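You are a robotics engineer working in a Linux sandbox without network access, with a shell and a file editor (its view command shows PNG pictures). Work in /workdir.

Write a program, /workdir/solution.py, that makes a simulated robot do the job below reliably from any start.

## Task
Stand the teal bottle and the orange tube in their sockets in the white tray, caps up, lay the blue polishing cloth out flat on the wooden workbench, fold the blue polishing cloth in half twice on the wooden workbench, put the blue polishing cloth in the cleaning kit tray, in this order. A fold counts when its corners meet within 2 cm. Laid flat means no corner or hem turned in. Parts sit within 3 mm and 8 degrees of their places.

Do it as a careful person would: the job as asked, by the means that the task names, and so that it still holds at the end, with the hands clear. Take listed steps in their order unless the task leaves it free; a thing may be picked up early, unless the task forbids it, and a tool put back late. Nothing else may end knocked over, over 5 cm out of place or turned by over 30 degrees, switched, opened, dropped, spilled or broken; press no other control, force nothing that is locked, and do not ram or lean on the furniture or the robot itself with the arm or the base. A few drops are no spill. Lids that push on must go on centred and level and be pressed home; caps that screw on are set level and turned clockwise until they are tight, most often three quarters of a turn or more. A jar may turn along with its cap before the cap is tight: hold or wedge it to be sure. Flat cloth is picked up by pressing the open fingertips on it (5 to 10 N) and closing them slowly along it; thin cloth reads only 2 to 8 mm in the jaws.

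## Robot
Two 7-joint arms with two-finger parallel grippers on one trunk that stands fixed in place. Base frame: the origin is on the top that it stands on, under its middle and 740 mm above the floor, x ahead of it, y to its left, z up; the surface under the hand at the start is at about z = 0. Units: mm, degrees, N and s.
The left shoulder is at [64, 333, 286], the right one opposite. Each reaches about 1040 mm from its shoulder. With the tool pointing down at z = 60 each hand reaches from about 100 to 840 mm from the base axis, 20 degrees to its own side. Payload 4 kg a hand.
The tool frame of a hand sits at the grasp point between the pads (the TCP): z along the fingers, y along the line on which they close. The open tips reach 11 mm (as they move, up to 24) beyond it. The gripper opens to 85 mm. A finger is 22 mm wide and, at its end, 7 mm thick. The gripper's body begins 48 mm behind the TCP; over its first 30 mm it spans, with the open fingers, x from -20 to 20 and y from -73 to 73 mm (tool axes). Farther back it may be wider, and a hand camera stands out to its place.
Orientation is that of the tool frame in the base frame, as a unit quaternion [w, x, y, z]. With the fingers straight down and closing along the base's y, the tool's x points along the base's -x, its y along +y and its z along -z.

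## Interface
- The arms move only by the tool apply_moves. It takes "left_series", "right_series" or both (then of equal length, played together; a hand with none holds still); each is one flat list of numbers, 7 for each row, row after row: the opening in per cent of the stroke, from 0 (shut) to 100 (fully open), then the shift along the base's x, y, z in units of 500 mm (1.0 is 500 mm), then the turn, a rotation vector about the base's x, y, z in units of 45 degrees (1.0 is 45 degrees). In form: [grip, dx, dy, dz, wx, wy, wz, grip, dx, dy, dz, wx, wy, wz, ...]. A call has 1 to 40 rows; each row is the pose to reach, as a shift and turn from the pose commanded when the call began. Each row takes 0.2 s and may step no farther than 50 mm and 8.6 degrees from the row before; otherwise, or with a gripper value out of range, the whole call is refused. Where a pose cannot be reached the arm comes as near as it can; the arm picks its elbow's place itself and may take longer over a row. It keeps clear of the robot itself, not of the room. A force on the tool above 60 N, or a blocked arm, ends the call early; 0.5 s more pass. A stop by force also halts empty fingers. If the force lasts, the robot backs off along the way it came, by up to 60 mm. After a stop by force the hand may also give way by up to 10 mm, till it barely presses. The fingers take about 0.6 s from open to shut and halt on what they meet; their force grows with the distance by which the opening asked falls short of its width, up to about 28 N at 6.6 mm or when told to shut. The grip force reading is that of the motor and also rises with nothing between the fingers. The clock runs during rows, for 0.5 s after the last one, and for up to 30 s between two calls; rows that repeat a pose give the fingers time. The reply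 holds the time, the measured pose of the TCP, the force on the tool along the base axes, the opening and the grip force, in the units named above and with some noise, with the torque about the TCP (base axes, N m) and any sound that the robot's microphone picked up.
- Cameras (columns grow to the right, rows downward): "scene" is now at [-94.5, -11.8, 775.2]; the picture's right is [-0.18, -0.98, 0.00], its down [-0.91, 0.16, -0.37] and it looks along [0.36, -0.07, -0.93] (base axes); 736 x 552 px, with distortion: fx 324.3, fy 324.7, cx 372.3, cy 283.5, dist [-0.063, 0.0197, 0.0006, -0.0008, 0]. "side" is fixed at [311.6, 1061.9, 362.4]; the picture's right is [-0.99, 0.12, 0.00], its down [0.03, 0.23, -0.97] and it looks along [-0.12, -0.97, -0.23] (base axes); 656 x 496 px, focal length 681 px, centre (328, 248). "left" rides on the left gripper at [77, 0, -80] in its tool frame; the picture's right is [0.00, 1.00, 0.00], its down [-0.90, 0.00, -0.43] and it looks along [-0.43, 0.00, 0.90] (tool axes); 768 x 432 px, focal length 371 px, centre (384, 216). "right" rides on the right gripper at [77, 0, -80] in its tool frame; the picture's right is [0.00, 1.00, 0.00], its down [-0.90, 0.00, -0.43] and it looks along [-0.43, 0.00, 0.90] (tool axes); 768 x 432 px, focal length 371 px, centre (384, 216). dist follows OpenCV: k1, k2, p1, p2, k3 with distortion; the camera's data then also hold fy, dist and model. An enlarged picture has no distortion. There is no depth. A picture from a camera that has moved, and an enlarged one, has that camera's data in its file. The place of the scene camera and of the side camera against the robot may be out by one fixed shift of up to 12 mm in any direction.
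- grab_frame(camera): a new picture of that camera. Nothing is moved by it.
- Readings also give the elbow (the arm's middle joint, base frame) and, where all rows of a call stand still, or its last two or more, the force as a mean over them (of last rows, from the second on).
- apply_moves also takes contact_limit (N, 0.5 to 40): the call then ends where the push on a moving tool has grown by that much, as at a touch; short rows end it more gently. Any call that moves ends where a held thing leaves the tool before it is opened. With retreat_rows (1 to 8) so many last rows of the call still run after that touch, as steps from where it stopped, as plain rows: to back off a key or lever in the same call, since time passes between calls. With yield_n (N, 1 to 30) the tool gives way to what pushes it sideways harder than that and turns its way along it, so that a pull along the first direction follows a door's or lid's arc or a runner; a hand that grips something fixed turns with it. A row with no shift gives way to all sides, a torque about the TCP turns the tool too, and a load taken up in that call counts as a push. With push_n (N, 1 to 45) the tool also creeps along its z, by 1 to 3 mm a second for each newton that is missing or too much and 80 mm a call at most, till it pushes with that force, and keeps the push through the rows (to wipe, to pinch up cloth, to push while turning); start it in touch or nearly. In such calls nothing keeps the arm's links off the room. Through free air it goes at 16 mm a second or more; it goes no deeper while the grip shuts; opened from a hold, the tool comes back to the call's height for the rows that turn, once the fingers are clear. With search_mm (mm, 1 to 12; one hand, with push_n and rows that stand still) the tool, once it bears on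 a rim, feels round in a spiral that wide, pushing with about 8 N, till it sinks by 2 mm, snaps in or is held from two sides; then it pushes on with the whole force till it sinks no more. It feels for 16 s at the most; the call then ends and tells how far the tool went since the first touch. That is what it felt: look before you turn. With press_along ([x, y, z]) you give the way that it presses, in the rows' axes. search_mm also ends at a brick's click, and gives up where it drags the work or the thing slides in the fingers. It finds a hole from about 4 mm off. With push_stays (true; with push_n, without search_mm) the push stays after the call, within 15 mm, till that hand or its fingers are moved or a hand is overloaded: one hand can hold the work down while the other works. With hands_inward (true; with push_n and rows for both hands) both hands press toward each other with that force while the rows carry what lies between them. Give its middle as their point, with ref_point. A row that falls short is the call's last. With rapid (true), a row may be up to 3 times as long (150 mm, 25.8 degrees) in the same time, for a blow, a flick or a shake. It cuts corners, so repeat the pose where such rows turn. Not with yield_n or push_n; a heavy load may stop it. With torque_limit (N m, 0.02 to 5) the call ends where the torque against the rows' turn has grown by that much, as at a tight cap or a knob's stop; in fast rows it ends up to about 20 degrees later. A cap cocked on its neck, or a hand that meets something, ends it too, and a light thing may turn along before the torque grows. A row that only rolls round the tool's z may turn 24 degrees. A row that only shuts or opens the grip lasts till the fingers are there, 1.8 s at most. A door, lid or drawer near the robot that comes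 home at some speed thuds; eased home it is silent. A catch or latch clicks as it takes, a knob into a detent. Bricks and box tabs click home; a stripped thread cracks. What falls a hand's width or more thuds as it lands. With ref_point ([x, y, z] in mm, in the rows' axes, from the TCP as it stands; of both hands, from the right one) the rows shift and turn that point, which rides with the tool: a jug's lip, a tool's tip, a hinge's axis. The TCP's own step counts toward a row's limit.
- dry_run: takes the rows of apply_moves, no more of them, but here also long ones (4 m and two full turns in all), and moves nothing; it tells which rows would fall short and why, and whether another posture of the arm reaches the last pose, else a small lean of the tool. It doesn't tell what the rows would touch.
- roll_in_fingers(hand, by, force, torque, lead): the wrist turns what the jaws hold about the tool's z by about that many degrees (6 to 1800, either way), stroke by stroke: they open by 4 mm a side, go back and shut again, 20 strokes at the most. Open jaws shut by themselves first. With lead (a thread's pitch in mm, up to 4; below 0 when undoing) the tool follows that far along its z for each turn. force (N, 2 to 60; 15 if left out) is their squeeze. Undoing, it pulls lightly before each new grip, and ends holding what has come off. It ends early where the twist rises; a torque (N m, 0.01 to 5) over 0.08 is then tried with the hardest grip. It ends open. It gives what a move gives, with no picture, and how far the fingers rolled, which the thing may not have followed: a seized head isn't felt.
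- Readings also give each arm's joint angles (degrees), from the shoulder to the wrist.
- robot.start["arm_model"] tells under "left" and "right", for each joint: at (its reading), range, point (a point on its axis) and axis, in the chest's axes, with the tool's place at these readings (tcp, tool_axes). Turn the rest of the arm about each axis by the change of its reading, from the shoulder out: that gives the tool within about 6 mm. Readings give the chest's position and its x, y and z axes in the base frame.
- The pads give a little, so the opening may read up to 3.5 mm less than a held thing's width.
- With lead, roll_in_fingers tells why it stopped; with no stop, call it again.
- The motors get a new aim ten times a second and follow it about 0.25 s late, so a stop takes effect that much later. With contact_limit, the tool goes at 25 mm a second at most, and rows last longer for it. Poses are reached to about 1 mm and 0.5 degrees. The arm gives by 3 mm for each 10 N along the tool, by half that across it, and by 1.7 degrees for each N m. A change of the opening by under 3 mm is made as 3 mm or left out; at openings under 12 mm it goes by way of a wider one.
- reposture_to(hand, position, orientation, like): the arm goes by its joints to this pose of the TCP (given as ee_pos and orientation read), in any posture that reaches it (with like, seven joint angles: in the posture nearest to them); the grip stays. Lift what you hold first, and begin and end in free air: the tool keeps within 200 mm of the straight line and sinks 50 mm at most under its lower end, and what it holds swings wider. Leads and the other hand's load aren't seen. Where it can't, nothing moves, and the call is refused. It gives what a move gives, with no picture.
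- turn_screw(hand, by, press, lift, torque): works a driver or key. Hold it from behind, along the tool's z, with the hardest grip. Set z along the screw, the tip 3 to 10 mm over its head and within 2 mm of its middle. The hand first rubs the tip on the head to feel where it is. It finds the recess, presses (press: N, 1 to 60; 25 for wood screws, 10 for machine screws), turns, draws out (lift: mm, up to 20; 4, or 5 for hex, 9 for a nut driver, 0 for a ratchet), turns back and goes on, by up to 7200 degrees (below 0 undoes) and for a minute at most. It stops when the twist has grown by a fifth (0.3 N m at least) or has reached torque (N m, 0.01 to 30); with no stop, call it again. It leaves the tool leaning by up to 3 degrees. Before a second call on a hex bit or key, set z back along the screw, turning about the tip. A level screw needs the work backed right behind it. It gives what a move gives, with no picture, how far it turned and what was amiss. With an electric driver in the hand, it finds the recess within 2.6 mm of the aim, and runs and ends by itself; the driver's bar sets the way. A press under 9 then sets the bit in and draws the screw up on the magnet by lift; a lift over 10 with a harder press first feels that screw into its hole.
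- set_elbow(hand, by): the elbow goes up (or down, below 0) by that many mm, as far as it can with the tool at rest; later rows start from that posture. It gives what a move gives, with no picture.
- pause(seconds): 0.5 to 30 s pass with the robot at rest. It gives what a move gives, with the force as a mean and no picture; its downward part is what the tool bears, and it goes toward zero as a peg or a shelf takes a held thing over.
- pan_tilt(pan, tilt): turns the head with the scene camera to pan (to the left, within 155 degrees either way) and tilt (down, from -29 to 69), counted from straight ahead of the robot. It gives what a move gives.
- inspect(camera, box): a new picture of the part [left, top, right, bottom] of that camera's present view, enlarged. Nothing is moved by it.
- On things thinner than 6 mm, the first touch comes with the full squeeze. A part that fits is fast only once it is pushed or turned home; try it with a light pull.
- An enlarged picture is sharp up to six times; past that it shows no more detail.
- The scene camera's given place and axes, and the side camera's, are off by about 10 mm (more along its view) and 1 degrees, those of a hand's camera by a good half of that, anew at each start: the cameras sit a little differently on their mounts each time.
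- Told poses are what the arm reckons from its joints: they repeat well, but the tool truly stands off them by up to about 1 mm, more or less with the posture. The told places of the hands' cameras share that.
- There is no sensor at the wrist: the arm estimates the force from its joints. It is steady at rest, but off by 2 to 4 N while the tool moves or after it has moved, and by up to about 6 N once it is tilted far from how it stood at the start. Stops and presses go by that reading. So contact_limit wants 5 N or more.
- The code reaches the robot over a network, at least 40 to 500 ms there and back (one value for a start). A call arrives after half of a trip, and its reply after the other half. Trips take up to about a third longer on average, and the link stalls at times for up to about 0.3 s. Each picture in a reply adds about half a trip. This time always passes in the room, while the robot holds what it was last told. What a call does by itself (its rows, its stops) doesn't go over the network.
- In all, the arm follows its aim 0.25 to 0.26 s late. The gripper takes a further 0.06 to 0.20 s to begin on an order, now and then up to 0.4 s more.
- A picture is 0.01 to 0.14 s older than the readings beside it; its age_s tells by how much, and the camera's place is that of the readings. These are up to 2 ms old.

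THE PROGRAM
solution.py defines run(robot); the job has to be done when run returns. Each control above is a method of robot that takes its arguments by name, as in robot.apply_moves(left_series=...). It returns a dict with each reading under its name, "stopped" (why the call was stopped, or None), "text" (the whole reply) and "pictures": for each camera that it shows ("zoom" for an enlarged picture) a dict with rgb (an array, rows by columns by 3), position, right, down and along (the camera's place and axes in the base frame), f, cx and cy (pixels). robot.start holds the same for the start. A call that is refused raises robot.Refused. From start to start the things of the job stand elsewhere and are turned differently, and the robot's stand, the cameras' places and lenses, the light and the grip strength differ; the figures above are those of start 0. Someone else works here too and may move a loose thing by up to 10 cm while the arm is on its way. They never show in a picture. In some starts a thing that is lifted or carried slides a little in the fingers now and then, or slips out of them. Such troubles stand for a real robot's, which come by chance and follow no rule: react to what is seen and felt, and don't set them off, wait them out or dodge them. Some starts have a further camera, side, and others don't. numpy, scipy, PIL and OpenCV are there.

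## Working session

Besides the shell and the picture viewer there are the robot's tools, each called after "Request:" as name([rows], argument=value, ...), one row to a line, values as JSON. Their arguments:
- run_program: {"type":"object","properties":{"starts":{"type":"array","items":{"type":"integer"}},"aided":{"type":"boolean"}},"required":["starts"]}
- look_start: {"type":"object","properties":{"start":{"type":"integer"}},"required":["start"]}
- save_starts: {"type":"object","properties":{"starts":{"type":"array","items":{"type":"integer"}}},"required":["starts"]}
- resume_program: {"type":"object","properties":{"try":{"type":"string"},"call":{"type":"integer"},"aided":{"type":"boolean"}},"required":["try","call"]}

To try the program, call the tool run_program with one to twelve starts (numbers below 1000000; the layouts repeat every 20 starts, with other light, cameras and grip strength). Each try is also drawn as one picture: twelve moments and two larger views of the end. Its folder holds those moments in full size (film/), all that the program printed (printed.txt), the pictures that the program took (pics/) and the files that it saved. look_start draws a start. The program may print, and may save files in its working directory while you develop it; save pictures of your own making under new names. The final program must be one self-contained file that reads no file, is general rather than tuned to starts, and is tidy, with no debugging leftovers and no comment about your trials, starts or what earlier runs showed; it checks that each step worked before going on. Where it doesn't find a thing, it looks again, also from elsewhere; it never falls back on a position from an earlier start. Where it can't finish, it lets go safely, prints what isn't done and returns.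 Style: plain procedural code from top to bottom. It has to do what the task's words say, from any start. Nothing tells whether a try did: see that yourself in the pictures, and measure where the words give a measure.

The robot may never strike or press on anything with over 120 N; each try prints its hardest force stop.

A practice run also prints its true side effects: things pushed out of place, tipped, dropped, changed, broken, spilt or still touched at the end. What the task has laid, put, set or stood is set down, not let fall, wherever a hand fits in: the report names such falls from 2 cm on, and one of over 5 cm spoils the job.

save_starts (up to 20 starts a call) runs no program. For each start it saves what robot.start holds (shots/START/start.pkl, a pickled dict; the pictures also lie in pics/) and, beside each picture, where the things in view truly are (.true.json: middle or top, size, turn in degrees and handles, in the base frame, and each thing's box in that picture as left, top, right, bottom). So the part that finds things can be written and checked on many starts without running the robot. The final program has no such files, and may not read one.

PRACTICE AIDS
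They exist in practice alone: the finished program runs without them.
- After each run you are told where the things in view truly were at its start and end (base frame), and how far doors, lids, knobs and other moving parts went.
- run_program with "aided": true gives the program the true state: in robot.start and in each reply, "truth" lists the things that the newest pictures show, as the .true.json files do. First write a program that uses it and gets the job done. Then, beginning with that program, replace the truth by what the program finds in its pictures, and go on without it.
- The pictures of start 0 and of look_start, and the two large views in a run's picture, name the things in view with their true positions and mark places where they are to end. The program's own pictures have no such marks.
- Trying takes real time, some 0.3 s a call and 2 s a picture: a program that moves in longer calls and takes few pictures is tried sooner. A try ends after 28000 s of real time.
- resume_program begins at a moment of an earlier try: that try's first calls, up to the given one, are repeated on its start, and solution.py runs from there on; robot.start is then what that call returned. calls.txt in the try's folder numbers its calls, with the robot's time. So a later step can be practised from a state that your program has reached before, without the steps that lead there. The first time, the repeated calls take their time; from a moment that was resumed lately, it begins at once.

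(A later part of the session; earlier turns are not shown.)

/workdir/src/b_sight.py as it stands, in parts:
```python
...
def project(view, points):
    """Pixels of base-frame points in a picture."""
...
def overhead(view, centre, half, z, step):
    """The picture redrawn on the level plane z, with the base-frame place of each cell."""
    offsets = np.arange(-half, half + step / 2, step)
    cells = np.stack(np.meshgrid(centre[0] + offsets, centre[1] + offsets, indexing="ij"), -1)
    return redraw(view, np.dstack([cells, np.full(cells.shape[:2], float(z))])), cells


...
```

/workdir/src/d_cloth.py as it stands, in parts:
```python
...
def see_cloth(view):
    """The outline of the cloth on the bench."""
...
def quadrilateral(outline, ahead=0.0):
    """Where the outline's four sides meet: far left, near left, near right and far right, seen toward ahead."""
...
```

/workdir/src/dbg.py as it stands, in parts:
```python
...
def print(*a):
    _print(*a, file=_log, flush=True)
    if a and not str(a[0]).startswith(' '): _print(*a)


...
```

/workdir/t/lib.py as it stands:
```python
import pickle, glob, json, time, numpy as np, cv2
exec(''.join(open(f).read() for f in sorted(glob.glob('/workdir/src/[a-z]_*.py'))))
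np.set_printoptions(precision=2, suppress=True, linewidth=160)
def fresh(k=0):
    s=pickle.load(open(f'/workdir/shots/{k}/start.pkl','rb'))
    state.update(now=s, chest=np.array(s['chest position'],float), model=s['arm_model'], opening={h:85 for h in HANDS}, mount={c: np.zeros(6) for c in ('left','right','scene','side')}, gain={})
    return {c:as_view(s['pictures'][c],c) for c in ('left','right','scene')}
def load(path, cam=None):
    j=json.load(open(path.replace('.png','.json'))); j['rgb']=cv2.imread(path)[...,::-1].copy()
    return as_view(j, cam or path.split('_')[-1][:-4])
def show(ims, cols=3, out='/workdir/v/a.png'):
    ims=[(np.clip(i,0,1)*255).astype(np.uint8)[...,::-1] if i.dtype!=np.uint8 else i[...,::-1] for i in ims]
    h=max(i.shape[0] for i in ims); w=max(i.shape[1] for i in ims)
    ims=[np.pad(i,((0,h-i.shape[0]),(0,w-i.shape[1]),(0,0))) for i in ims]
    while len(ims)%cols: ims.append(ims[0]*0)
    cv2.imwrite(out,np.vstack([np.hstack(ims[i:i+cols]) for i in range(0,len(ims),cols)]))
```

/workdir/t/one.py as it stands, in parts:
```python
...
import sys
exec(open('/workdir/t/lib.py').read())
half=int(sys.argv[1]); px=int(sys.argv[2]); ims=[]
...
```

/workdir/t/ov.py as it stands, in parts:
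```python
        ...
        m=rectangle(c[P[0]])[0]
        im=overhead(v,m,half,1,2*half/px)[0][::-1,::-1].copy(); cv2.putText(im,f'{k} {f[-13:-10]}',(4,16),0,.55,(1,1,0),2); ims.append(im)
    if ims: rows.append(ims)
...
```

Request:
run_program(starts=[0,1,2,4,5,6,7,8,9,10,11,12], aided=true)

```text
start 0: the program ran to its end; ended at 140 s after 52 calls; force stops 0; side effects: none; picture: runs/024_start0/film.png
truly, at the start (base frame, mm): teal mist bottle middle [478.0, -210.0, 16.0], turned -84.0 degrees; orange swab tube middle [330.0, -205.0, 9.0], turned 0.0 degrees; blue polishing cloth middle [364.0, 90.0, 16.0], its own corners [[296.0, 162.0, 13.0], [351.0, 89.0, 1.0], [385.0, -76.0, 1.0], [431.0, 176.0, 1.0]], 36% lying open; wooden workbench top [339.0, -135.0, 0.0], turned 90.0 degrees; cleaning kit tray top [340.0, -353.0, 4.0], turned 90.0 degrees; cleaning kit tray middle [340.0, -385.0, 15.0], turned -90.0 degrees
truly, at the end (base frame, mm): teal mist bottle middle [478.0, -210.0, 16.0], turned -84.0 degrees; orange swab tube middle [330.0, -205.0, 9.0], turned 0.0 degrees; blue polishing cloth middle [352.0, -364.0, 15.0], its own corners [[316.0, -305.0, 5.0], [295.0, -295.0, 13.0], [285.0, -300.0, 15.0], [292.0, -318.0, 5.0]], 23% lying open; wooden workbench top [339.0, -135.0, 0.0], turned 90.0 degrees; cleaning kit tray top [340.0, -353.0, 4.0], turned 90.0 degrees; cleaning kit tray middle [340.0, -385.0, 15.0], turned -90.0 degrees; purple t-shirt middle [469.0, -717.0, 44.0], its own corners (two of the hem, then the upper outer ends) [[562.0, -709.0, 4.0], [458.0, -736.0, 2.0], [549.0, -589.0, 12.0], [537.0, -777.0, 1.0]], the middle of its top edge [358.0, -686.0, 4.0], 12% lying open
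V ((68, 9, (0, 0), 0), (72, 14, (5, 5)), (50, 80, 10))
flat 296 189 2 281 -99 6 563 -111 1 573 156 1 sides 279 288 282 267 shear 1.6
[2.7, 2.4]
fold1 [] along 5 8 lat -13 -7 = 14 11 z 8 8 12 4
[5.1, 4.4]
drag -33 30 28 -24
hang2 [4.4, 3.1] along 0 10 -5 -6 lat -3 7 6 -9 = 44 z 11 21 6 5
fold2 [] along 4 4 -11 3 lat -2 15 6 -18 = 34 z 1 9 10 1
9.9
drag 33 32 38 31
hang3 [9.9] along -3 8 -3 -2 lat 0 10 6 -16 = 38 z 47 58 47 48
tray [] along 19 -2 -12 -5 lat 0 10 4 -14 = 33 z 5 13 15 5

start 1: the program ran to its end; ended at 104 s after 46 calls; force stops 0; side effects: none; picture: runs/024_start1/film.png
truly, at the start (base frame, mm): teal mist bottle middle [441.0, -202.0, 16.0], turned -94.0 degrees; orange swab tube middle [330.0, -205.0, 9.0], turned 0.0 degrees; blue polishing cloth middle [364.0, 90.0, 16.0], its own corners [[296.0, 162.0, 13.0], [351.0, 89.0, 1.0], [385.0, -77.0, 1.0], [431.0, 175.0, 1.0]], 36% lying open; wooden workbench top [339.0, -135.0, 0.0], turned 90.0 degrees; cleaning kit tray top [340.0, -354.0, 4.0], turned 90.0 degrees; cleaning kit tray middle [340.0, -385.0, 15.0], turned -90.0 degrees
truly, at the end (base frame, mm): teal mist bottle middle [441.0, -202.0, 16.0], turned -94.0 degrees; orange swab tube middle [330.0, -205.0, 9.0], turned 0.0 degrees; blue polishing cloth middle [401.0, 83.0, 9.0], its own corners [[318.0, 23.0, 1.0], [333.0, 35.0, 10.0], [347.0, 17.0, 17.0], [336.0, 17.0, 5.0]], 25% lying open; wooden workbench top [339.0, -135.0, 0.0], turned 90.0 degrees; cleaning kit tray top [340.0, -354.0, 4.0], turned 90.0 degrees
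V ((68, 9, (0, 0), 0), (72, 14, (5, 5)), (50, 80, 15))
flat 292 187 2 280 -101 6 565 -112 1 575 156 1 sides 285 288 285 268 shear 1.8
[2.4, 2.4]
fold1 [] along 3 7 lat -11 -5 = 16 9 z 25 8 12 14
[3.2, 4.1]
drag -38 29 28 -35
hang2 [5.1, 3.5] along 0 8 -9 0 lat 12 -2 -9 -1 = 58 z 13 21 4 13
fold2 [] along 7 1 -9 0 lat 16 0 -13 -2 = 35 z 1 13 13 4
13.2
drag 27 29 31 29
TROUBLE slip

start 2: the program ran to its end; ended at 124 s after 53 calls; force stops 0; side effects: none; picture: runs/024_start2/film.png
truly, at the start (base frame, mm): teal mist bottle middle [444.0, -187.0, 16.0], turned -95.0 degrees; orange swab tube middle [330.0, -205.0, 9.0], turned 0.0 degrees; blue polishing cloth middle [364.0, 90.0, 16.0], its own corners [[296.0, 162.0, 13.0], [351.0, 89.0, 1.0], [385.0, -76.0, 1.0], [431.0, 176.0, 1.0]], 36% lying open; wooden workbench top [339.0, -135.0, 0.0], turned 90.0 degrees; cleaning kit tray top [340.0, -353.0, 4.0], turned 90.0 degrees; cleaning kit tray middle [340.0, -385.0, 15.0], turned -90.0 degrees
truly, at the end (base frame, mm): teal mist bottle middle [444.0, -187.0, 16.0], turned -95.0 degrees; orange swab tube middle [330.0, -205.0, 9.0], turned 0.0 degrees; blue polishing cloth middle [352.0, -365.0, 14.0], its own corners [[309.0, -286.0, 5.0], [298.0, -302.0, 14.0], [289.0, -294.0, 16.0], [279.0, -313.0, 5.0]], 23% lying open; wooden workbench top [339.0, -135.0, 0.0], turned 90.0 degrees; cleaning kit tray top [340.0, -353.0, 4.0], turned 90.0 degrees; cleaning kit tray middle [340.0, -385.0, 15.0], turned -90.0 degrees; purple t-shirt middle [469.0, -717.0, 44.0], its own corners (two of the hem, then the upper outer ends) [[562.0, -709.0, 4.0], [458.0, -736.0, 2.0], [549.0, -589.0, 12.0], [537.0, -777.0, 1.0]], the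 middle of its top edge [358.0, -686.0, 4.0], 12% lying open
V ((76, 9, (-4, -4), 4.5), (72, 14, (5, 5)), (36, 76, 12))
flat 295 190 5 278 -98 7 562 -113 1 571 157 1 sides 278 289 284 270 shear 1.5
[4.8, 4.3]
fold1 [] along -3 -7 lat -10 -6 = 11 10 z 9 7 12 10
[4.1, 3.6]
drag -30 29 26 -15
hang2 [3.1, 3.6] along 6 8 -9 -4 lat 3 1 12 -17 = 50 z 16 18 1 6
fold2 [] along 16 5 -11 -9 lat 4 8 9 -21 = 35 z 1 8 10 1
12.0
drag 28 34 38 30
hang3 [12.0] along 6 10 -3 -14 lat 9 -5 9 -14 = 42 z 48 52 39 28
tray [] along 15 4 -5 -15 lat 13 -3 5 -14 = 40 z 5 14 16 5

start 4: the program ran to its end; ended at 148 s after 53 calls; force stops 0; side effects: none; picture: runs/024_start4/film.png
truly, at the start (base frame, mm): teal mist bottle middle [468.0, -188.0, 16.0], turned -97.0 degrees; orange swab tube middle [330.0, -205.0, 9.0], turned 0.0 degrees; blue polishing cloth middle [364.0, 90.0, 16.0], its own corners [[296.0, 162.0, 13.0], [351.0, 89.0, 1.0], [385.0, -76.0, 1.0], [431.0, 176.0, 1.0]], 36% lying open; wooden workbench top [339.0, -135.0, 0.0], turned 90.0 degrees; cleaning kit tray top [340.0, -353.0, 4.0], turned 90.0 degrees; cleaning kit tray middle [340.0, -385.0, 15.0], turned -90.0 degrees
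truly, at the end (base frame, mm): teal mist bottle middle [468.0, -188.0, 16.0], turned -97.0 degrees; orange swab tube middle [330.0, -205.0, 9.0], turned 0.0 degrees; blue polishing cloth middle [302.0, -359.0, 20.0], its own corners [[228.0, -271.0, 22.0], [280.0, -301.0, 12.0], [275.0, -302.0, 20.0], [264.0, -300.0, 6.0]], 23% lying open; wooden workbench top [339.0, -135.0, 0.0], turned 90.0 degrees; cleaning kit tray top [340.0, -353.0, 4.0], turned 90.0 degrees; cleaning kit tray middle [340.0, -385.0, 15.0], turned -90.0 degrees; purple t-shirt middle [469.0, -717.0, 44.0], its own corners (two of the hem, then the upper outer ends) [[562.0, -709.0, 4.0], [458.0, -736.0, 2.0], [549.0, -589.0, 12.0], [537.0, -777.0, 1.0]], the middle of its top edge [358.0, -686.0, 4.0], 12% lying open
V ((68, 9, (0, 0), 0), (72, 14, (7, 7)), (58, 84, 19))
flat 293 182 3 284 -105 7 568 -113 1 572 155 1 sides 280 287 284 268 shear 1.8
[3.2, 2.9]
fold1 [] along 5 8 lat -15 -9 = 17 13 z 9 8 13 4
[6.1, 6.1]
drag -32 32 33 -19
hang2 [4.7, 4.3] along 4 8 -7 -4 lat 9 7 1 -17 = 53 z 13 17 2 5
fold2 [] along 9 4 -9 -5 lat 8 8 0 -16 = 27 z 1 9 10 1
16.6
drag 34 32 36 33
hang3 [14.8] along -50 27 18 4 lat 15 -4 -3 -7 = 86 z 1 78 69 55
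tray [] along -34 18 13 2 lat 22 -8 -8 -6 = 61 z 22 12 20 6

start 5: the program ran to its end; ended at 89 s after 33 calls; force stops 0; side effects: kit cloth is still touched; picture: runs/024_start5/film.png
truly, at the start (base frame, mm): teal mist bottle middle [422.0, -195.0, 16.0], turned -93.0 degrees; orange swab tube middle [330.0, -205.0, 9.0], turned 0.0 degrees; blue polishing cloth middle [364.0, 90.0, 16.0], its own corners [[296.0, 162.0, 13.0], [351.0, 89.0, 1.0], [385.0, -76.0, 1.0], [431.0, 176.0, 1.0]], 36% lying open; wooden workbench top [339.0, -135.0, 0.0], turned 90.0 degrees; cleaning kit tray top [340.0, -353.0, 4.0], turned 90.0 degrees; cleaning kit tray middle [340.0, -385.0, 15.0], turned -90.0 degrees
truly, at the end (base frame, mm): teal mist bottle middle [422.0, -195.0, 16.0], turned -93.0 degrees; orange swab tube middle [330.0, -205.0, 9.0], turned 0.0 degrees; blue polishing cloth middle [428.0, 2.0, 71.0], its own corners [[397.0, 53.0, 1.0], [397.0, -10.0, 1.0], [413.0, -13.0, 11.0], [412.0, 48.0, 1.0]], 12% lying open; wooden workbench top [339.0, -135.0, 0.0], turned 90.0 degrees; cleaning kit tray top [340.0, -353.0, 4.0], turned 90.0 degrees; cleaning kit tray middle [340.0, -385.0, 15.0], turned -90.0 degrees
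V ((68, 9, (0, 0), 0), (72, 14, (7, 7)), (50, 80, 10))
flat 290 184 4 281 -104 6 567 -112 1 571 158 1 sides 282 288 286 270 shear 1.6
[2.8, 2.5]
fold1 [] along 4 4 lat -11 -6 = 12 9 z 10 8 13 6
[5.3, 5.9]
drag -33 33 28 -22
TROUBLE slip

start 6: the program ran to its end; ended at 126 s after 56 calls; force stops 0; side effects: none; picture: runs/024_start6/film.png
truly, at the start (base frame, mm): teal mist bottle middle [459.0, -197.0, 16.0], turned -87.0 degrees; orange swab tube middle [330.0, -205.0, 9.0], turned 0.0 degrees; blue polishing cloth middle [364.0, 90.0, 16.0], its own corners [[296.0, 162.0, 13.0], [351.0, 89.0, 1.0], [385.0, -76.0, 1.0], [431.0, 176.0, 1.0]], 36% lying open; wooden workbench top [339.0, -135.0, 0.0], turned 90.0 degrees; cleaning kit tray top [340.0, -353.0, 4.0], turned 90.0 degrees; cleaning kit tray middle [340.0, -385.0, 15.0], turned -90.0 degrees
truly, at the end (base frame, mm): teal mist bottle middle [459.0, -197.0, 16.0], turned -87.0 degrees; orange swab tube middle [330.0, -205.0, 9.0], turned 0.0 degrees; blue polishing cloth middle [349.0, -350.0, 14.0], its own corners [[300.0, -298.0, 5.0], [275.0, -287.0, 5.0], [249.0, -302.0, 17.0], [310.0, -284.0, 5.0]], 23% lying open; wooden workbench top [339.0, -135.0, 0.0], turned 90.0 degrees; cleaning kit tray top [340.0, -353.0, 4.0], turned 90.0 degrees; cleaning kit tray middle [340.0, -385.0, 15.0], turned -90.0 degrees; purple t-shirt middle [469.0, -717.0, 44.0], its own corners (two of the hem, then the upper outer ends) [[562.0, -709.0, 4.0], [458.0, -736.0, 2.0], [549.0, -589.0, 12.0], [537.0, -777.0, 1.0]], the middle of its top edge [358.0, -686.0, 4.0], 12% lying open
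V ((76, 9, (-4, -4), 4.5), (72, 14, (7, 7)), (50, 80, 15))
flat 293 186 5 278 -103 8 565 -114 1 572 156 1 sides 281 289 287 270 shear 1.2
[4.3, 3.6]
fold1 [] along -3 -6 lat -10 -4 = 11 8 z 9 9 13 11
[6.9, 6.3]
drag -20 34 33 -14
hang2 [5.6, 5.9] along -1 -1 -1 2 lat 4 -6 -9 11 = 33 z 1 1 1 4
fold2 [] along 17 0 -12 -5 lat 11 -6 -10 5 = 36 z 1 1 5 4
13.2
drag -1 -11 -4 26
hang3 [12.5] along 14 -6 -30 22 lat -9 6 -4 7 = 58 z 54 34 11 63
tray [] along 16 -8 -34 26 lat -5 6 -9 9 = 65 z 5 5 17 5

start 7: the program ran to its end; ended at 84 s after 32 calls; force stops 0; side effects: none; picture: runs/024_start7/film.png
truly, at the start (base frame, mm): teal mist bottle middle [467.0, -184.0, 16.0], turned -71.0 degrees; orange swab tube middle [330.0, -205.0, 9.0], turned 0.0 degrees; blue polishing cloth middle [364.0, 90.0, 16.0], its own corners [[296.0, 162.0, 13.0], [351.0, 89.0, 1.0], [385.0, -76.0, 1.0], [431.0, 176.0, 1.0]], 36% lying open; wooden workbench top [339.0, -135.0, 0.0], turned 90.0 degrees; cleaning kit tray top [340.0, -353.0, 4.0], turned 90.0 degrees; cleaning kit tray middle [340.0, -385.0, 15.0], turned -90.0 degrees
truly, at the end (base frame, mm): teal mist bottle middle [467.0, -184.0, 16.0], turned -71.0 degrees; orange swab tube middle [330.0, -205.0, 9.0], turned 0.0 degrees; blue polishing cloth middle [423.0, -20.0, 12.0], its own corners [[353.0, 64.0, 1.0], [367.0, 12.0, 1.0], [386.0, -4.0, 5.0], [411.0, 69.0, 7.0]], 25% lying open; wooden workbench top [339.0, -135.0, 0.0], turned 90.0 degrees; cleaning kit tray top [340.0, -353.0, 4.0], turned 90.0 degrees; cleaning kit tray middle [340.0, -385.0, 15.0], turned -90.0 degrees
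V ((68, 9, (0, 0), 0), (72, 14, (9, 9)), (36, 76, 12))
flat 293 186 1 282 -103 7 567 -111 1 570 156 1 sides 279 289 285 267 shear 1.7
[2.7, 2.3]
fold1 [] along 6 6 lat -12 -5 = 14 8 z 8 9 12 4
[6.1, 6.3]
drag -32 31 31 -29
TROUBLE slip

start 8: the program ran to its end; ended at 81 s after 32 calls; force stops 0; side effects: kit cloth is still touched; picture: runs/024_start8/film.png
truly, at the start (base frame, mm): teal mist bottle middle [463.0, -199.0, 16.0], turned -87.0 degrees; orange swab tube middle [330.0, -205.0, 9.0], turned 0.0 degrees; blue polishing cloth middle [364.0, 90.0, 16.0], its own corners [[296.0, 162.0, 13.0], [351.0, 89.0, 1.0], [385.0, -76.0, 1.0], [431.0, 176.0, 1.0]], 36% lying open; wooden workbench top [339.0, -135.0, 0.0], turned 90.0 degrees; cleaning kit tray top [340.0, -353.0, 4.0], turned 90.0 degrees; cleaning kit tray middle [340.0, -385.0, 15.0], turned -90.0 degrees
truly, at the end (base frame, mm): teal mist bottle middle [463.0, -199.0, 16.0], turned -87.0 degrees; orange swab tube middle [330.0, -205.0, 9.0], turned 0.0 degrees; blue polishing cloth middle [419.0, -39.0, 66.0], its own corners [[439.0, 22.0, 1.0], [368.0, -32.0, 1.0], [382.0, 1.0, 4.0], [438.0, 11.0, 1.0]], 12% lying open; wooden workbench top [339.0, -135.0, 0.0], turned 90.0 degrees; cleaning kit tray top [340.0, -353.0, 4.0], turned 90.0 degrees; cleaning kit tray middle [340.0, -385.0, 15.0], turned -90.0 degrees
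V ((68, 9, (0, 0), 0), (72, 14, (9, 9)), (58, 84, 19))
flat 298 192 1 280 -96 7 565 -113 1 578 156 1 sides 282 289 286 269 shear 1.8
[2.8, 2.8]
fold1 [] along 8 6 lat -10 -7 = 16 10 z 19 9 13 8
[5.9, 9.1]
drag -31 31 29 -26
TROUBLE slip

start 9: the program ran to its end; ended at 97 s after 36 calls; force stops 0; side effects: none; picture: runs/024_start9/film.png
truly, at the start (base frame, mm): teal mist bottle middle [476.0, -201.0, 16.0], turned -79.0 degrees; orange swab tube middle [330.0, -205.0, 9.0], turned 0.0 degrees; blue polishing cloth middle [364.0, 90.0, 16.0], its own corners [[296.0, 162.0, 13.0], [351.0, 89.0, 1.0], [385.0, -76.0, 1.0], [431.0, 176.0, 1.0]], 36% lying open; wooden workbench top [339.0, -135.0, 0.0], turned 90.0 degrees; cleaning kit tray top [340.0, -353.0, 4.0], turned 90.0 degrees; cleaning kit tray middle [340.0, -385.0, 15.0], turned -90.0 degrees
truly, at the end (base frame, mm): teal mist bottle middle [476.0, -201.0, 16.0], turned -79.0 degrees; orange swab tube middle [330.0, -205.0, 9.0], turned 0.0 degrees; blue polishing cloth middle [431.0, -8.0, 14.0], its own corners [[369.0, 60.0, 6.0], [398.0, -60.0, 6.0], [393.0, -69.0, 1.0], [380.0, 68.0, 5.0]], 20% lying open; wooden workbench top [339.0, -135.0, 0.0], turned 90.0 degrees; cleaning kit tray top [340.0, -353.0, 4.0], turned 90.0 degrees; cleaning kit tray middle [340.0, -385.0, 15.0], turned -90.0 degrees
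V ((76, 9, (-4, -4), 4.5), (72, 14, (9, 9)), (50, 80, 10))
missed [3.5, 0.0]
flat 290 149 1 312 -140 6 575 -123 1 581 147 2 sides 291 290 264 270 shear 2.8
[9.9, 4.5]
fold1 [] along 2 -6 lat -5 -3 = 6 9 z 7 7 1 5
[10.9, 9.9]
drag -35 33 28 -27
TROUBLE slip

start 10: the program ran to its end; ended at 115 s after 44 calls; force stops 0; side effects: none; picture: runs/024_start10/film.png
truly, at the start (base frame, mm): teal mist bottle middle [461.0, -196.0, 16.0], turned -100.0 degrees; orange swab tube middle [330.0, -205.0, 9.0], turned 0.0 degrees; blue polishing cloth middle [364.0, 90.0, 16.0], its own corners [[296.0, 162.0, 13.0], [351.0, 89.0, 1.0], [385.0, -76.0, 1.0], [431.0, 176.0, 1.0]], 36% lying open; wooden workbench top [339.0, -135.0, 0.0], turned 90.0 degrees; cleaning kit tray top [340.0, -353.0, 4.0], turned 90.0 degrees; cleaning kit tray middle [340.0, -385.0, 15.0], turned -90.0 degrees
truly, at the end (base frame, mm): teal mist bottle middle [461.0, -196.0, 16.0], turned -100.0 degrees; orange swab tube middle [330.0, -205.0, 9.0], turned 0.0 degrees; blue polishing cloth middle [435.0, 25.0, 7.0], its own corners [[377.0, -66.0, 6.0], [362.0, -38.0, 3.0], [379.0, -51.0, 1.0], [425.0, -20.0, 5.0]], 26% lying open; wooden workbench top [339.0, -135.0, 0.0], turned 90.0 degrees; cleaning kit tray top [340.0, -353.0, 4.0], turned 90.0 degrees
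V ((68, 9, (0, 0), 0), (56, 10, (0, 0)), (50, 80, 15))
flat 295 239 3 280 -51 6 564 -65 1 571 206 1 sides 278 290 284 271 shear 1.8
[2.4, 2.4]
fold1 [] along 5 16 lat -14 -12 = 15 20 z 8 7 11 4
[1.6, 1.6]
drag 7 -12 -11 -2
laid2 [1.6, 1.6] along 47 25 42 -114 lat -21 -36 -21 78 = 189 z 17 1 4 24
flip2 [] along 54 22 40 -116 lat -23 -36 -20 79 = 199 z 7 3 1 23
13.6
drag 25 23 24 -19
TROUBLE slip

start 11: the program ran to its end; ended at 81 s after 32 calls; force stops 0; side effects: none; picture: runs/024_start11/film.png
truly, at the start (base frame, mm): teal mist bottle middle [469.0, -191.0, 16.0], turned -111.0 degrees; orange swab tube middle [330.0, -205.0, 9.0], turned 0.0 degrees; blue polishing cloth middle [364.0, 90.0, 16.0], its own corners [[296.0, 162.0, 13.0], [351.0, 89.0, 1.0], [385.0, -76.0, 1.0], [431.0, 176.0, 1.0]], 36% lying open; wooden workbench top [339.0, -135.0, 0.0], turned 90.0 degrees; cleaning kit tray top [340.0, -353.0, 4.0], turned 90.0 degrees; cleaning kit tray middle [340.0, -385.0, 15.0], turned -90.0 degrees
truly, at the end (base frame, mm): teal mist bottle middle [469.0, -191.0, 16.0], turned -111.0 degrees; orange swab tube middle [330.0, -205.0, 9.0], turned 0.0 degrees; blue polishing cloth middle [435.0, 77.0, 3.0], its own corners [[382.0, 228.0, 8.0], [360.0, -54.0, 8.0], [372.0, -63.0, 12.0], [377.0, 216.0, 5.0]], 47% lying open; wooden workbench top [339.0, -135.0, 0.0], turned 90.0 degrees; cleaning kit tray top [340.0, -353.0, 4.0], turned 90.0 degrees
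V ((68, 9, (0, 0), 0), (60, 12, (6, 6)), (36, 76, 12))
flat 293 236 1 281 -53 6 563 -61 1 569 206 1 sides 278 289 282 267 shear 1.5
[2.8, 2.4]
fold1 [] along 6 12 lat -13 -7 = 14 15 z 6 7 12 3
[5.6, 6.4]
drag 7 -6 -5 0
TROUBLE slip

start 12: the program ran to its end; ended at 122 s after 44 calls; force stops 0; side effects: none; picture: runs/024_start12/film.png
truly, at the start (base frame, mm): teal mist bottle middle [436.0, -203.0, 16.0], turned -101.0 degrees; orange swab tube middle [330.0, -205.0, 9.0], turned 0.0 degrees; blue polishing cloth middle [364.0, 90.0, 16.0], its own corners [[296.0, 162.0, 13.0], [351.0, 89.0, 1.0], [385.0, -76.0, 1.0], [431.0, 176.0, 1.0]], 36% lying open; wooden workbench top [339.0, -135.0, 0.0], turned 90.0 degrees; cleaning kit tray top [340.0, -353.0, 4.0], turned 90.0 degrees
truly, at the end (base frame, mm): teal mist bottle middle [436.0, -203.0, 16.0], turned -101.0 degrees; orange swab tube middle [330.0, -205.0, 9.0], turned 0.0 degrees; blue polishing cloth middle [435.0, 4.0, 12.0], its own corners [[414.0, 23.0, 17.0], [352.0, -22.0, 9.0], [355.0, -29.0, 15.0], [448.0, 27.0, 37.0]], 21% lying open; wooden workbench top [339.0, -135.0, 0.0], turned 90.0 degrees; cleaning kit tray top [340.0, -353.0, 4.0], turned 90.0 degrees; cleaning kit tray middle [340.0, -385.0, 15.0], turned -90.0 degrees
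V ((68, 9, (0, 0), 0), (66, 16, (6, 6)), (58, 84, 19))
flat 295 237 1 282 -52 7 568 -62 1 573 206 1 sides 280 289 286 268 shear 1.6
[2.4, 2.4]
fold1 [] along 6 5 lat -14 -6 = 15 9 z 5 9 13 2
[5.5, 6.4]
drag 15 0 0 3
laid2 [5.5, 5.9] along -30 32 44 -45 lat 28 -47 -45 64 = 140 z 2 7 7 14
flip2 [] along -28 33 41 -45 lat 28 -47 -44 63 = 137 z 2 8 12 13
18.7
drag 8 29 30 -7
TROUBLE slip
```

```bash
cd /workdir
python3 - <<'E'
exec(open('/workdir/t/lib.py').read())
ims=[]
for k in (0,1,2,4):
    F=sorted(glob.glob(f'/workdir/runs/024_start{k}/pics/*_right.png')); S=sorted(glob.glob(f'/workdir/runs/024_start{k}/pics/*_scene.png'))
    print(k,[f[-13:-10] for f in F],[f[-13:-10] for f in S])
    f=F[3]; im=cv2.imread(f)[0:432,168:600,::-1].copy(); cv2.putText(im,f'{k} {f[-13:-10]}',(4,20),0,.7,(255,255,0),2); ims.append(im)
    v=load(S[3]); p=project(v,[385,-30,70]).astype(int); im=cv2.resize(cv2.imread(S[3])[p[1]-54:p[1]+54,p[0]-54:p[0]+54,::-1],(432,432),interpolation=cv2.INTER_CUBIC); ims.append(im)
    v=load(F[4]); rgb,c=overhead(v,(400,30),110,2,220/431); ims.append(rgb[::-1,::-1])
    v=load(F[-1]); rgb,c=overhead(v,(340,-353),110,8,220/431); ims.append(rgb[::-1,::-1])
show(ims,4)
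E
```

```text
0 ['000', '022', '036', '047', '055', '064', '070'] ['000', '009', '044', '046', '059', '063']Traceback (most recent call last):
  File "<stdin>", line 7, in <module>
  File "<string>", line 10, in load
  File "<string>", line 344, in as_view
KeyError: 'mount'
```

View /workdir/v/a.png

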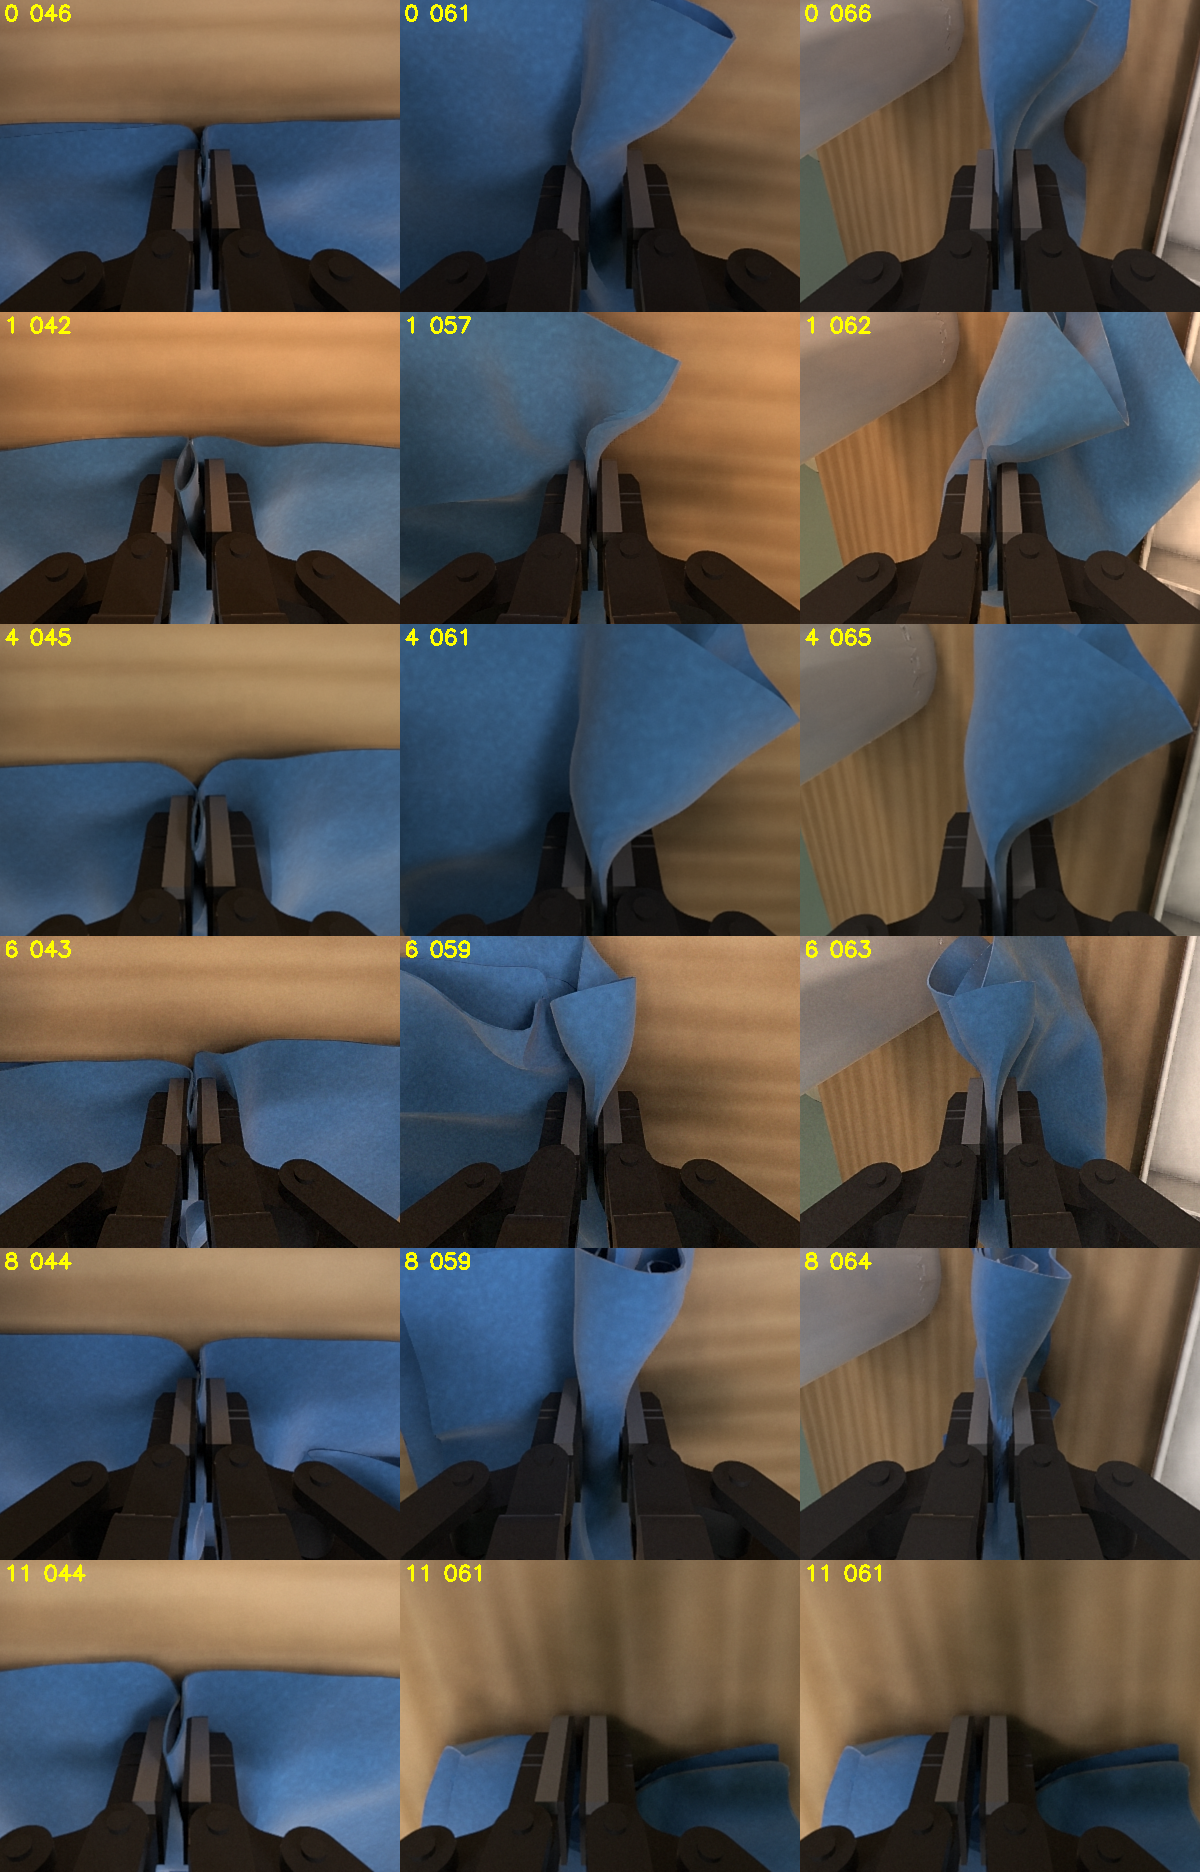

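```bash
cd /workdir; python3 - <<'E'
exec(open('/workdir/t/lib.py').read())
ims=[]
for k in (0,1,2,4):
    fresh(k)
    F=sorted(glob.glob(f'/workdir/runs/024_start{k}/pics/*_right.png')); S=sorted(glob.glob(f'/workdir/runs/024_start{k}/pics/*_scene.png'))
    f=F[3]; im=cv2.resize(cv2.imread(f)[0:432,168:600,::-1],(360,360)); cv2.putText(im,f'{k} {f[-13:-10]}',(4,20),0,.7,(255,255,0),2); ims.append(im)
    v=load(S[3]); p=project(v,[385,-30,70]).astype(int); im=cv2.resize(cv2.imread(S[3])[p[1]-54:p[1]+54,p[0]-54:p[0]+54,::-1],(360,360),interpolation=cv2.INTER_CUBIC); ims.append(im)
    v=load(F[4]); rgb,c=overhead(v,(400,50),110,2,220/359); ims.append(rgb[::-1,::-1])
    v=load(F[-1]); rgb,c=overhead(v,(340,-353),110,8,220/359); ims.append(rgb[::-1,::-1])
show(ims,4)
E
```

```text
(no output)
```

View /workdir/v/a.png

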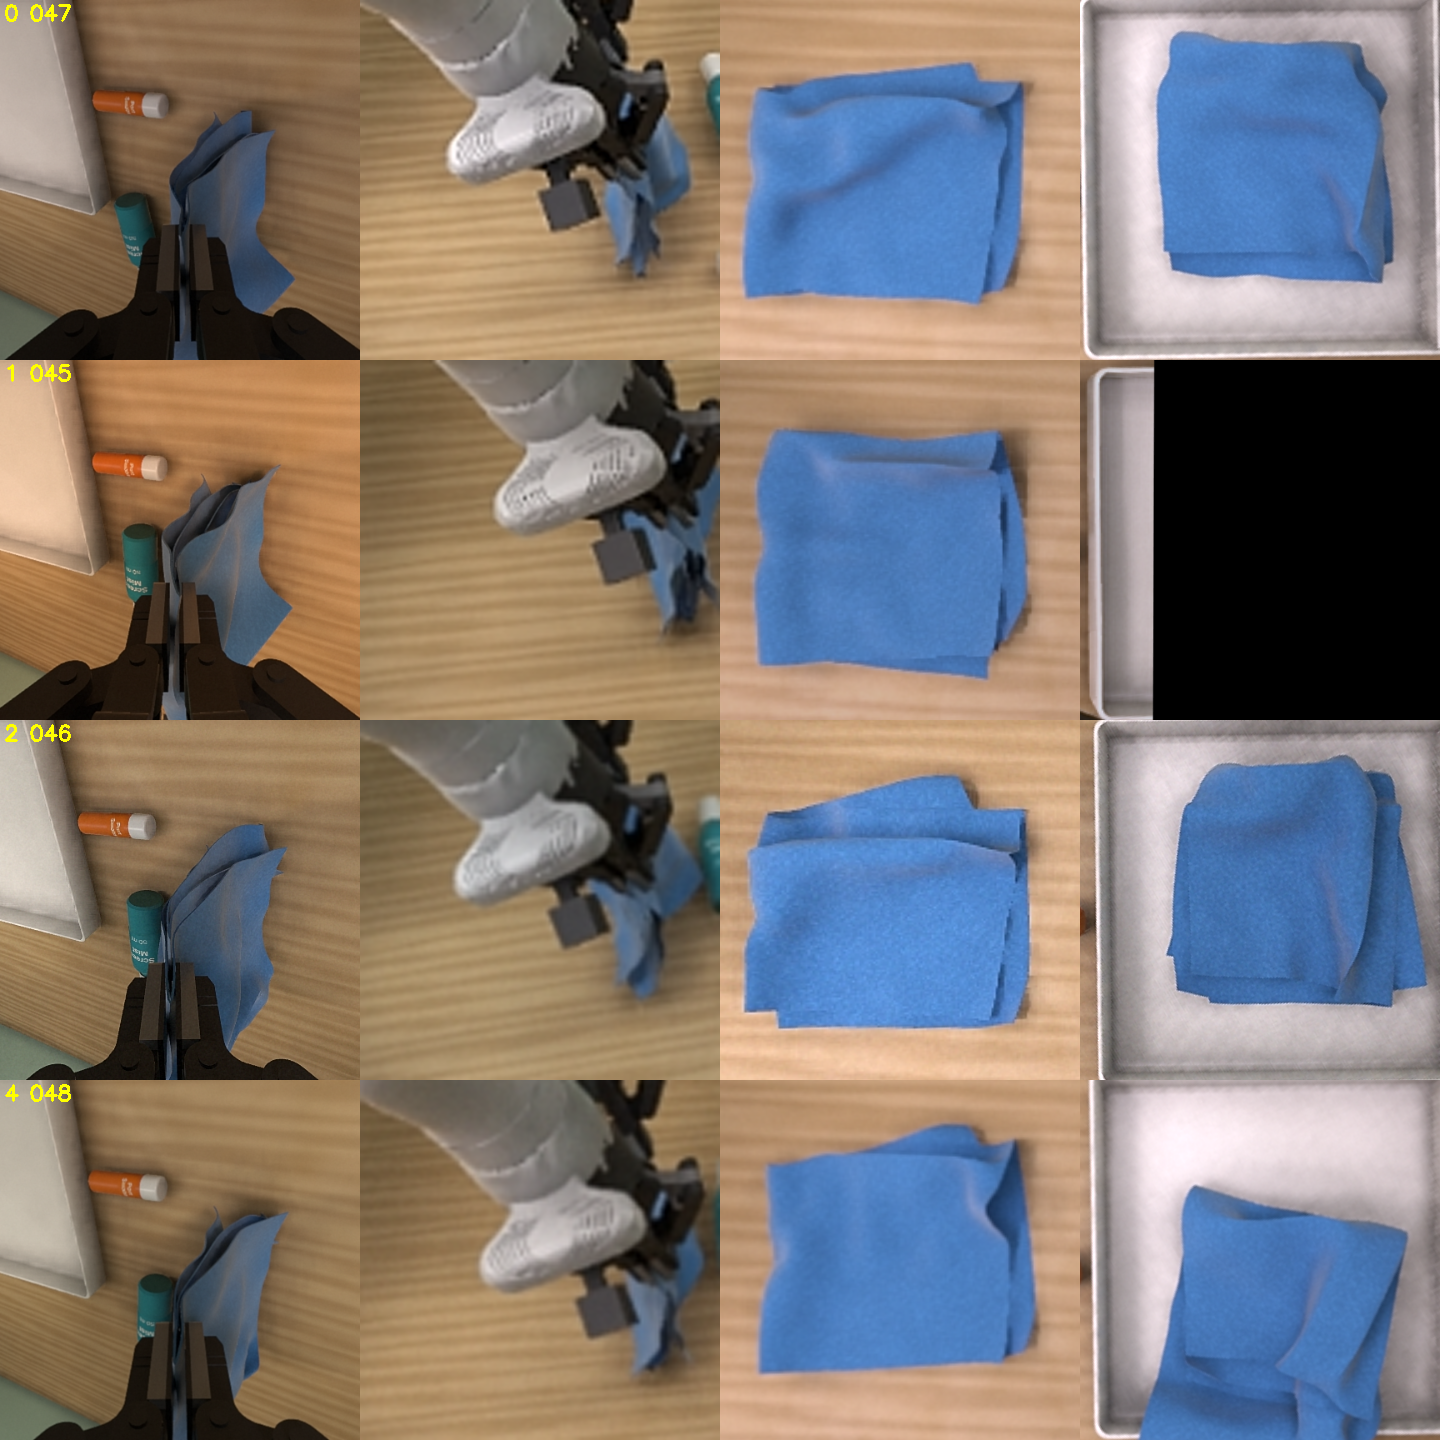

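```bash
cd /workdir; python3 - <<'E'
exec(open('/workdir/t/lib.py').read())
import re
ims=[]
for k in (0,1,4,5,7,2):
    fresh(k)
    F=sorted(glob.glob(f'/workdir/runs/024_start{k}/pics/*_right.png'))
    v=load(F[2]); o=see_cloth(v); Q=quadrilateral(o)
    for c in (Q[2],Q[3],Q[1]):
        rgb,_=overhead(v,c+0.12*(Q.mean(0)-c),40,5,80/299); ims.append(np.clip(rgb[::-1,::-1]*1.2,0,1))
show(ims,6)
E
ls runs/024_start*/pics/*side.png | head -20
```

```text
runs/024_start0/pics/000_side.png
runs/024_start1/pics/000_side.png
runs/024_start10/pics/000_side.png
runs/024_start11/pics/000_side.png
runs/024_start12/pics/000_side.png
runs/024_start2/pics/000_side.png
runs/024_start4/pics/000_side.png
runs/024_start5/pics/000_side.png
runs/024_start6/pics/000_side.png
runs/024_start7/pics/000_side.png
runs/024_start8/pics/000_side.png
runs/024_start9/pics/000_side.png
```

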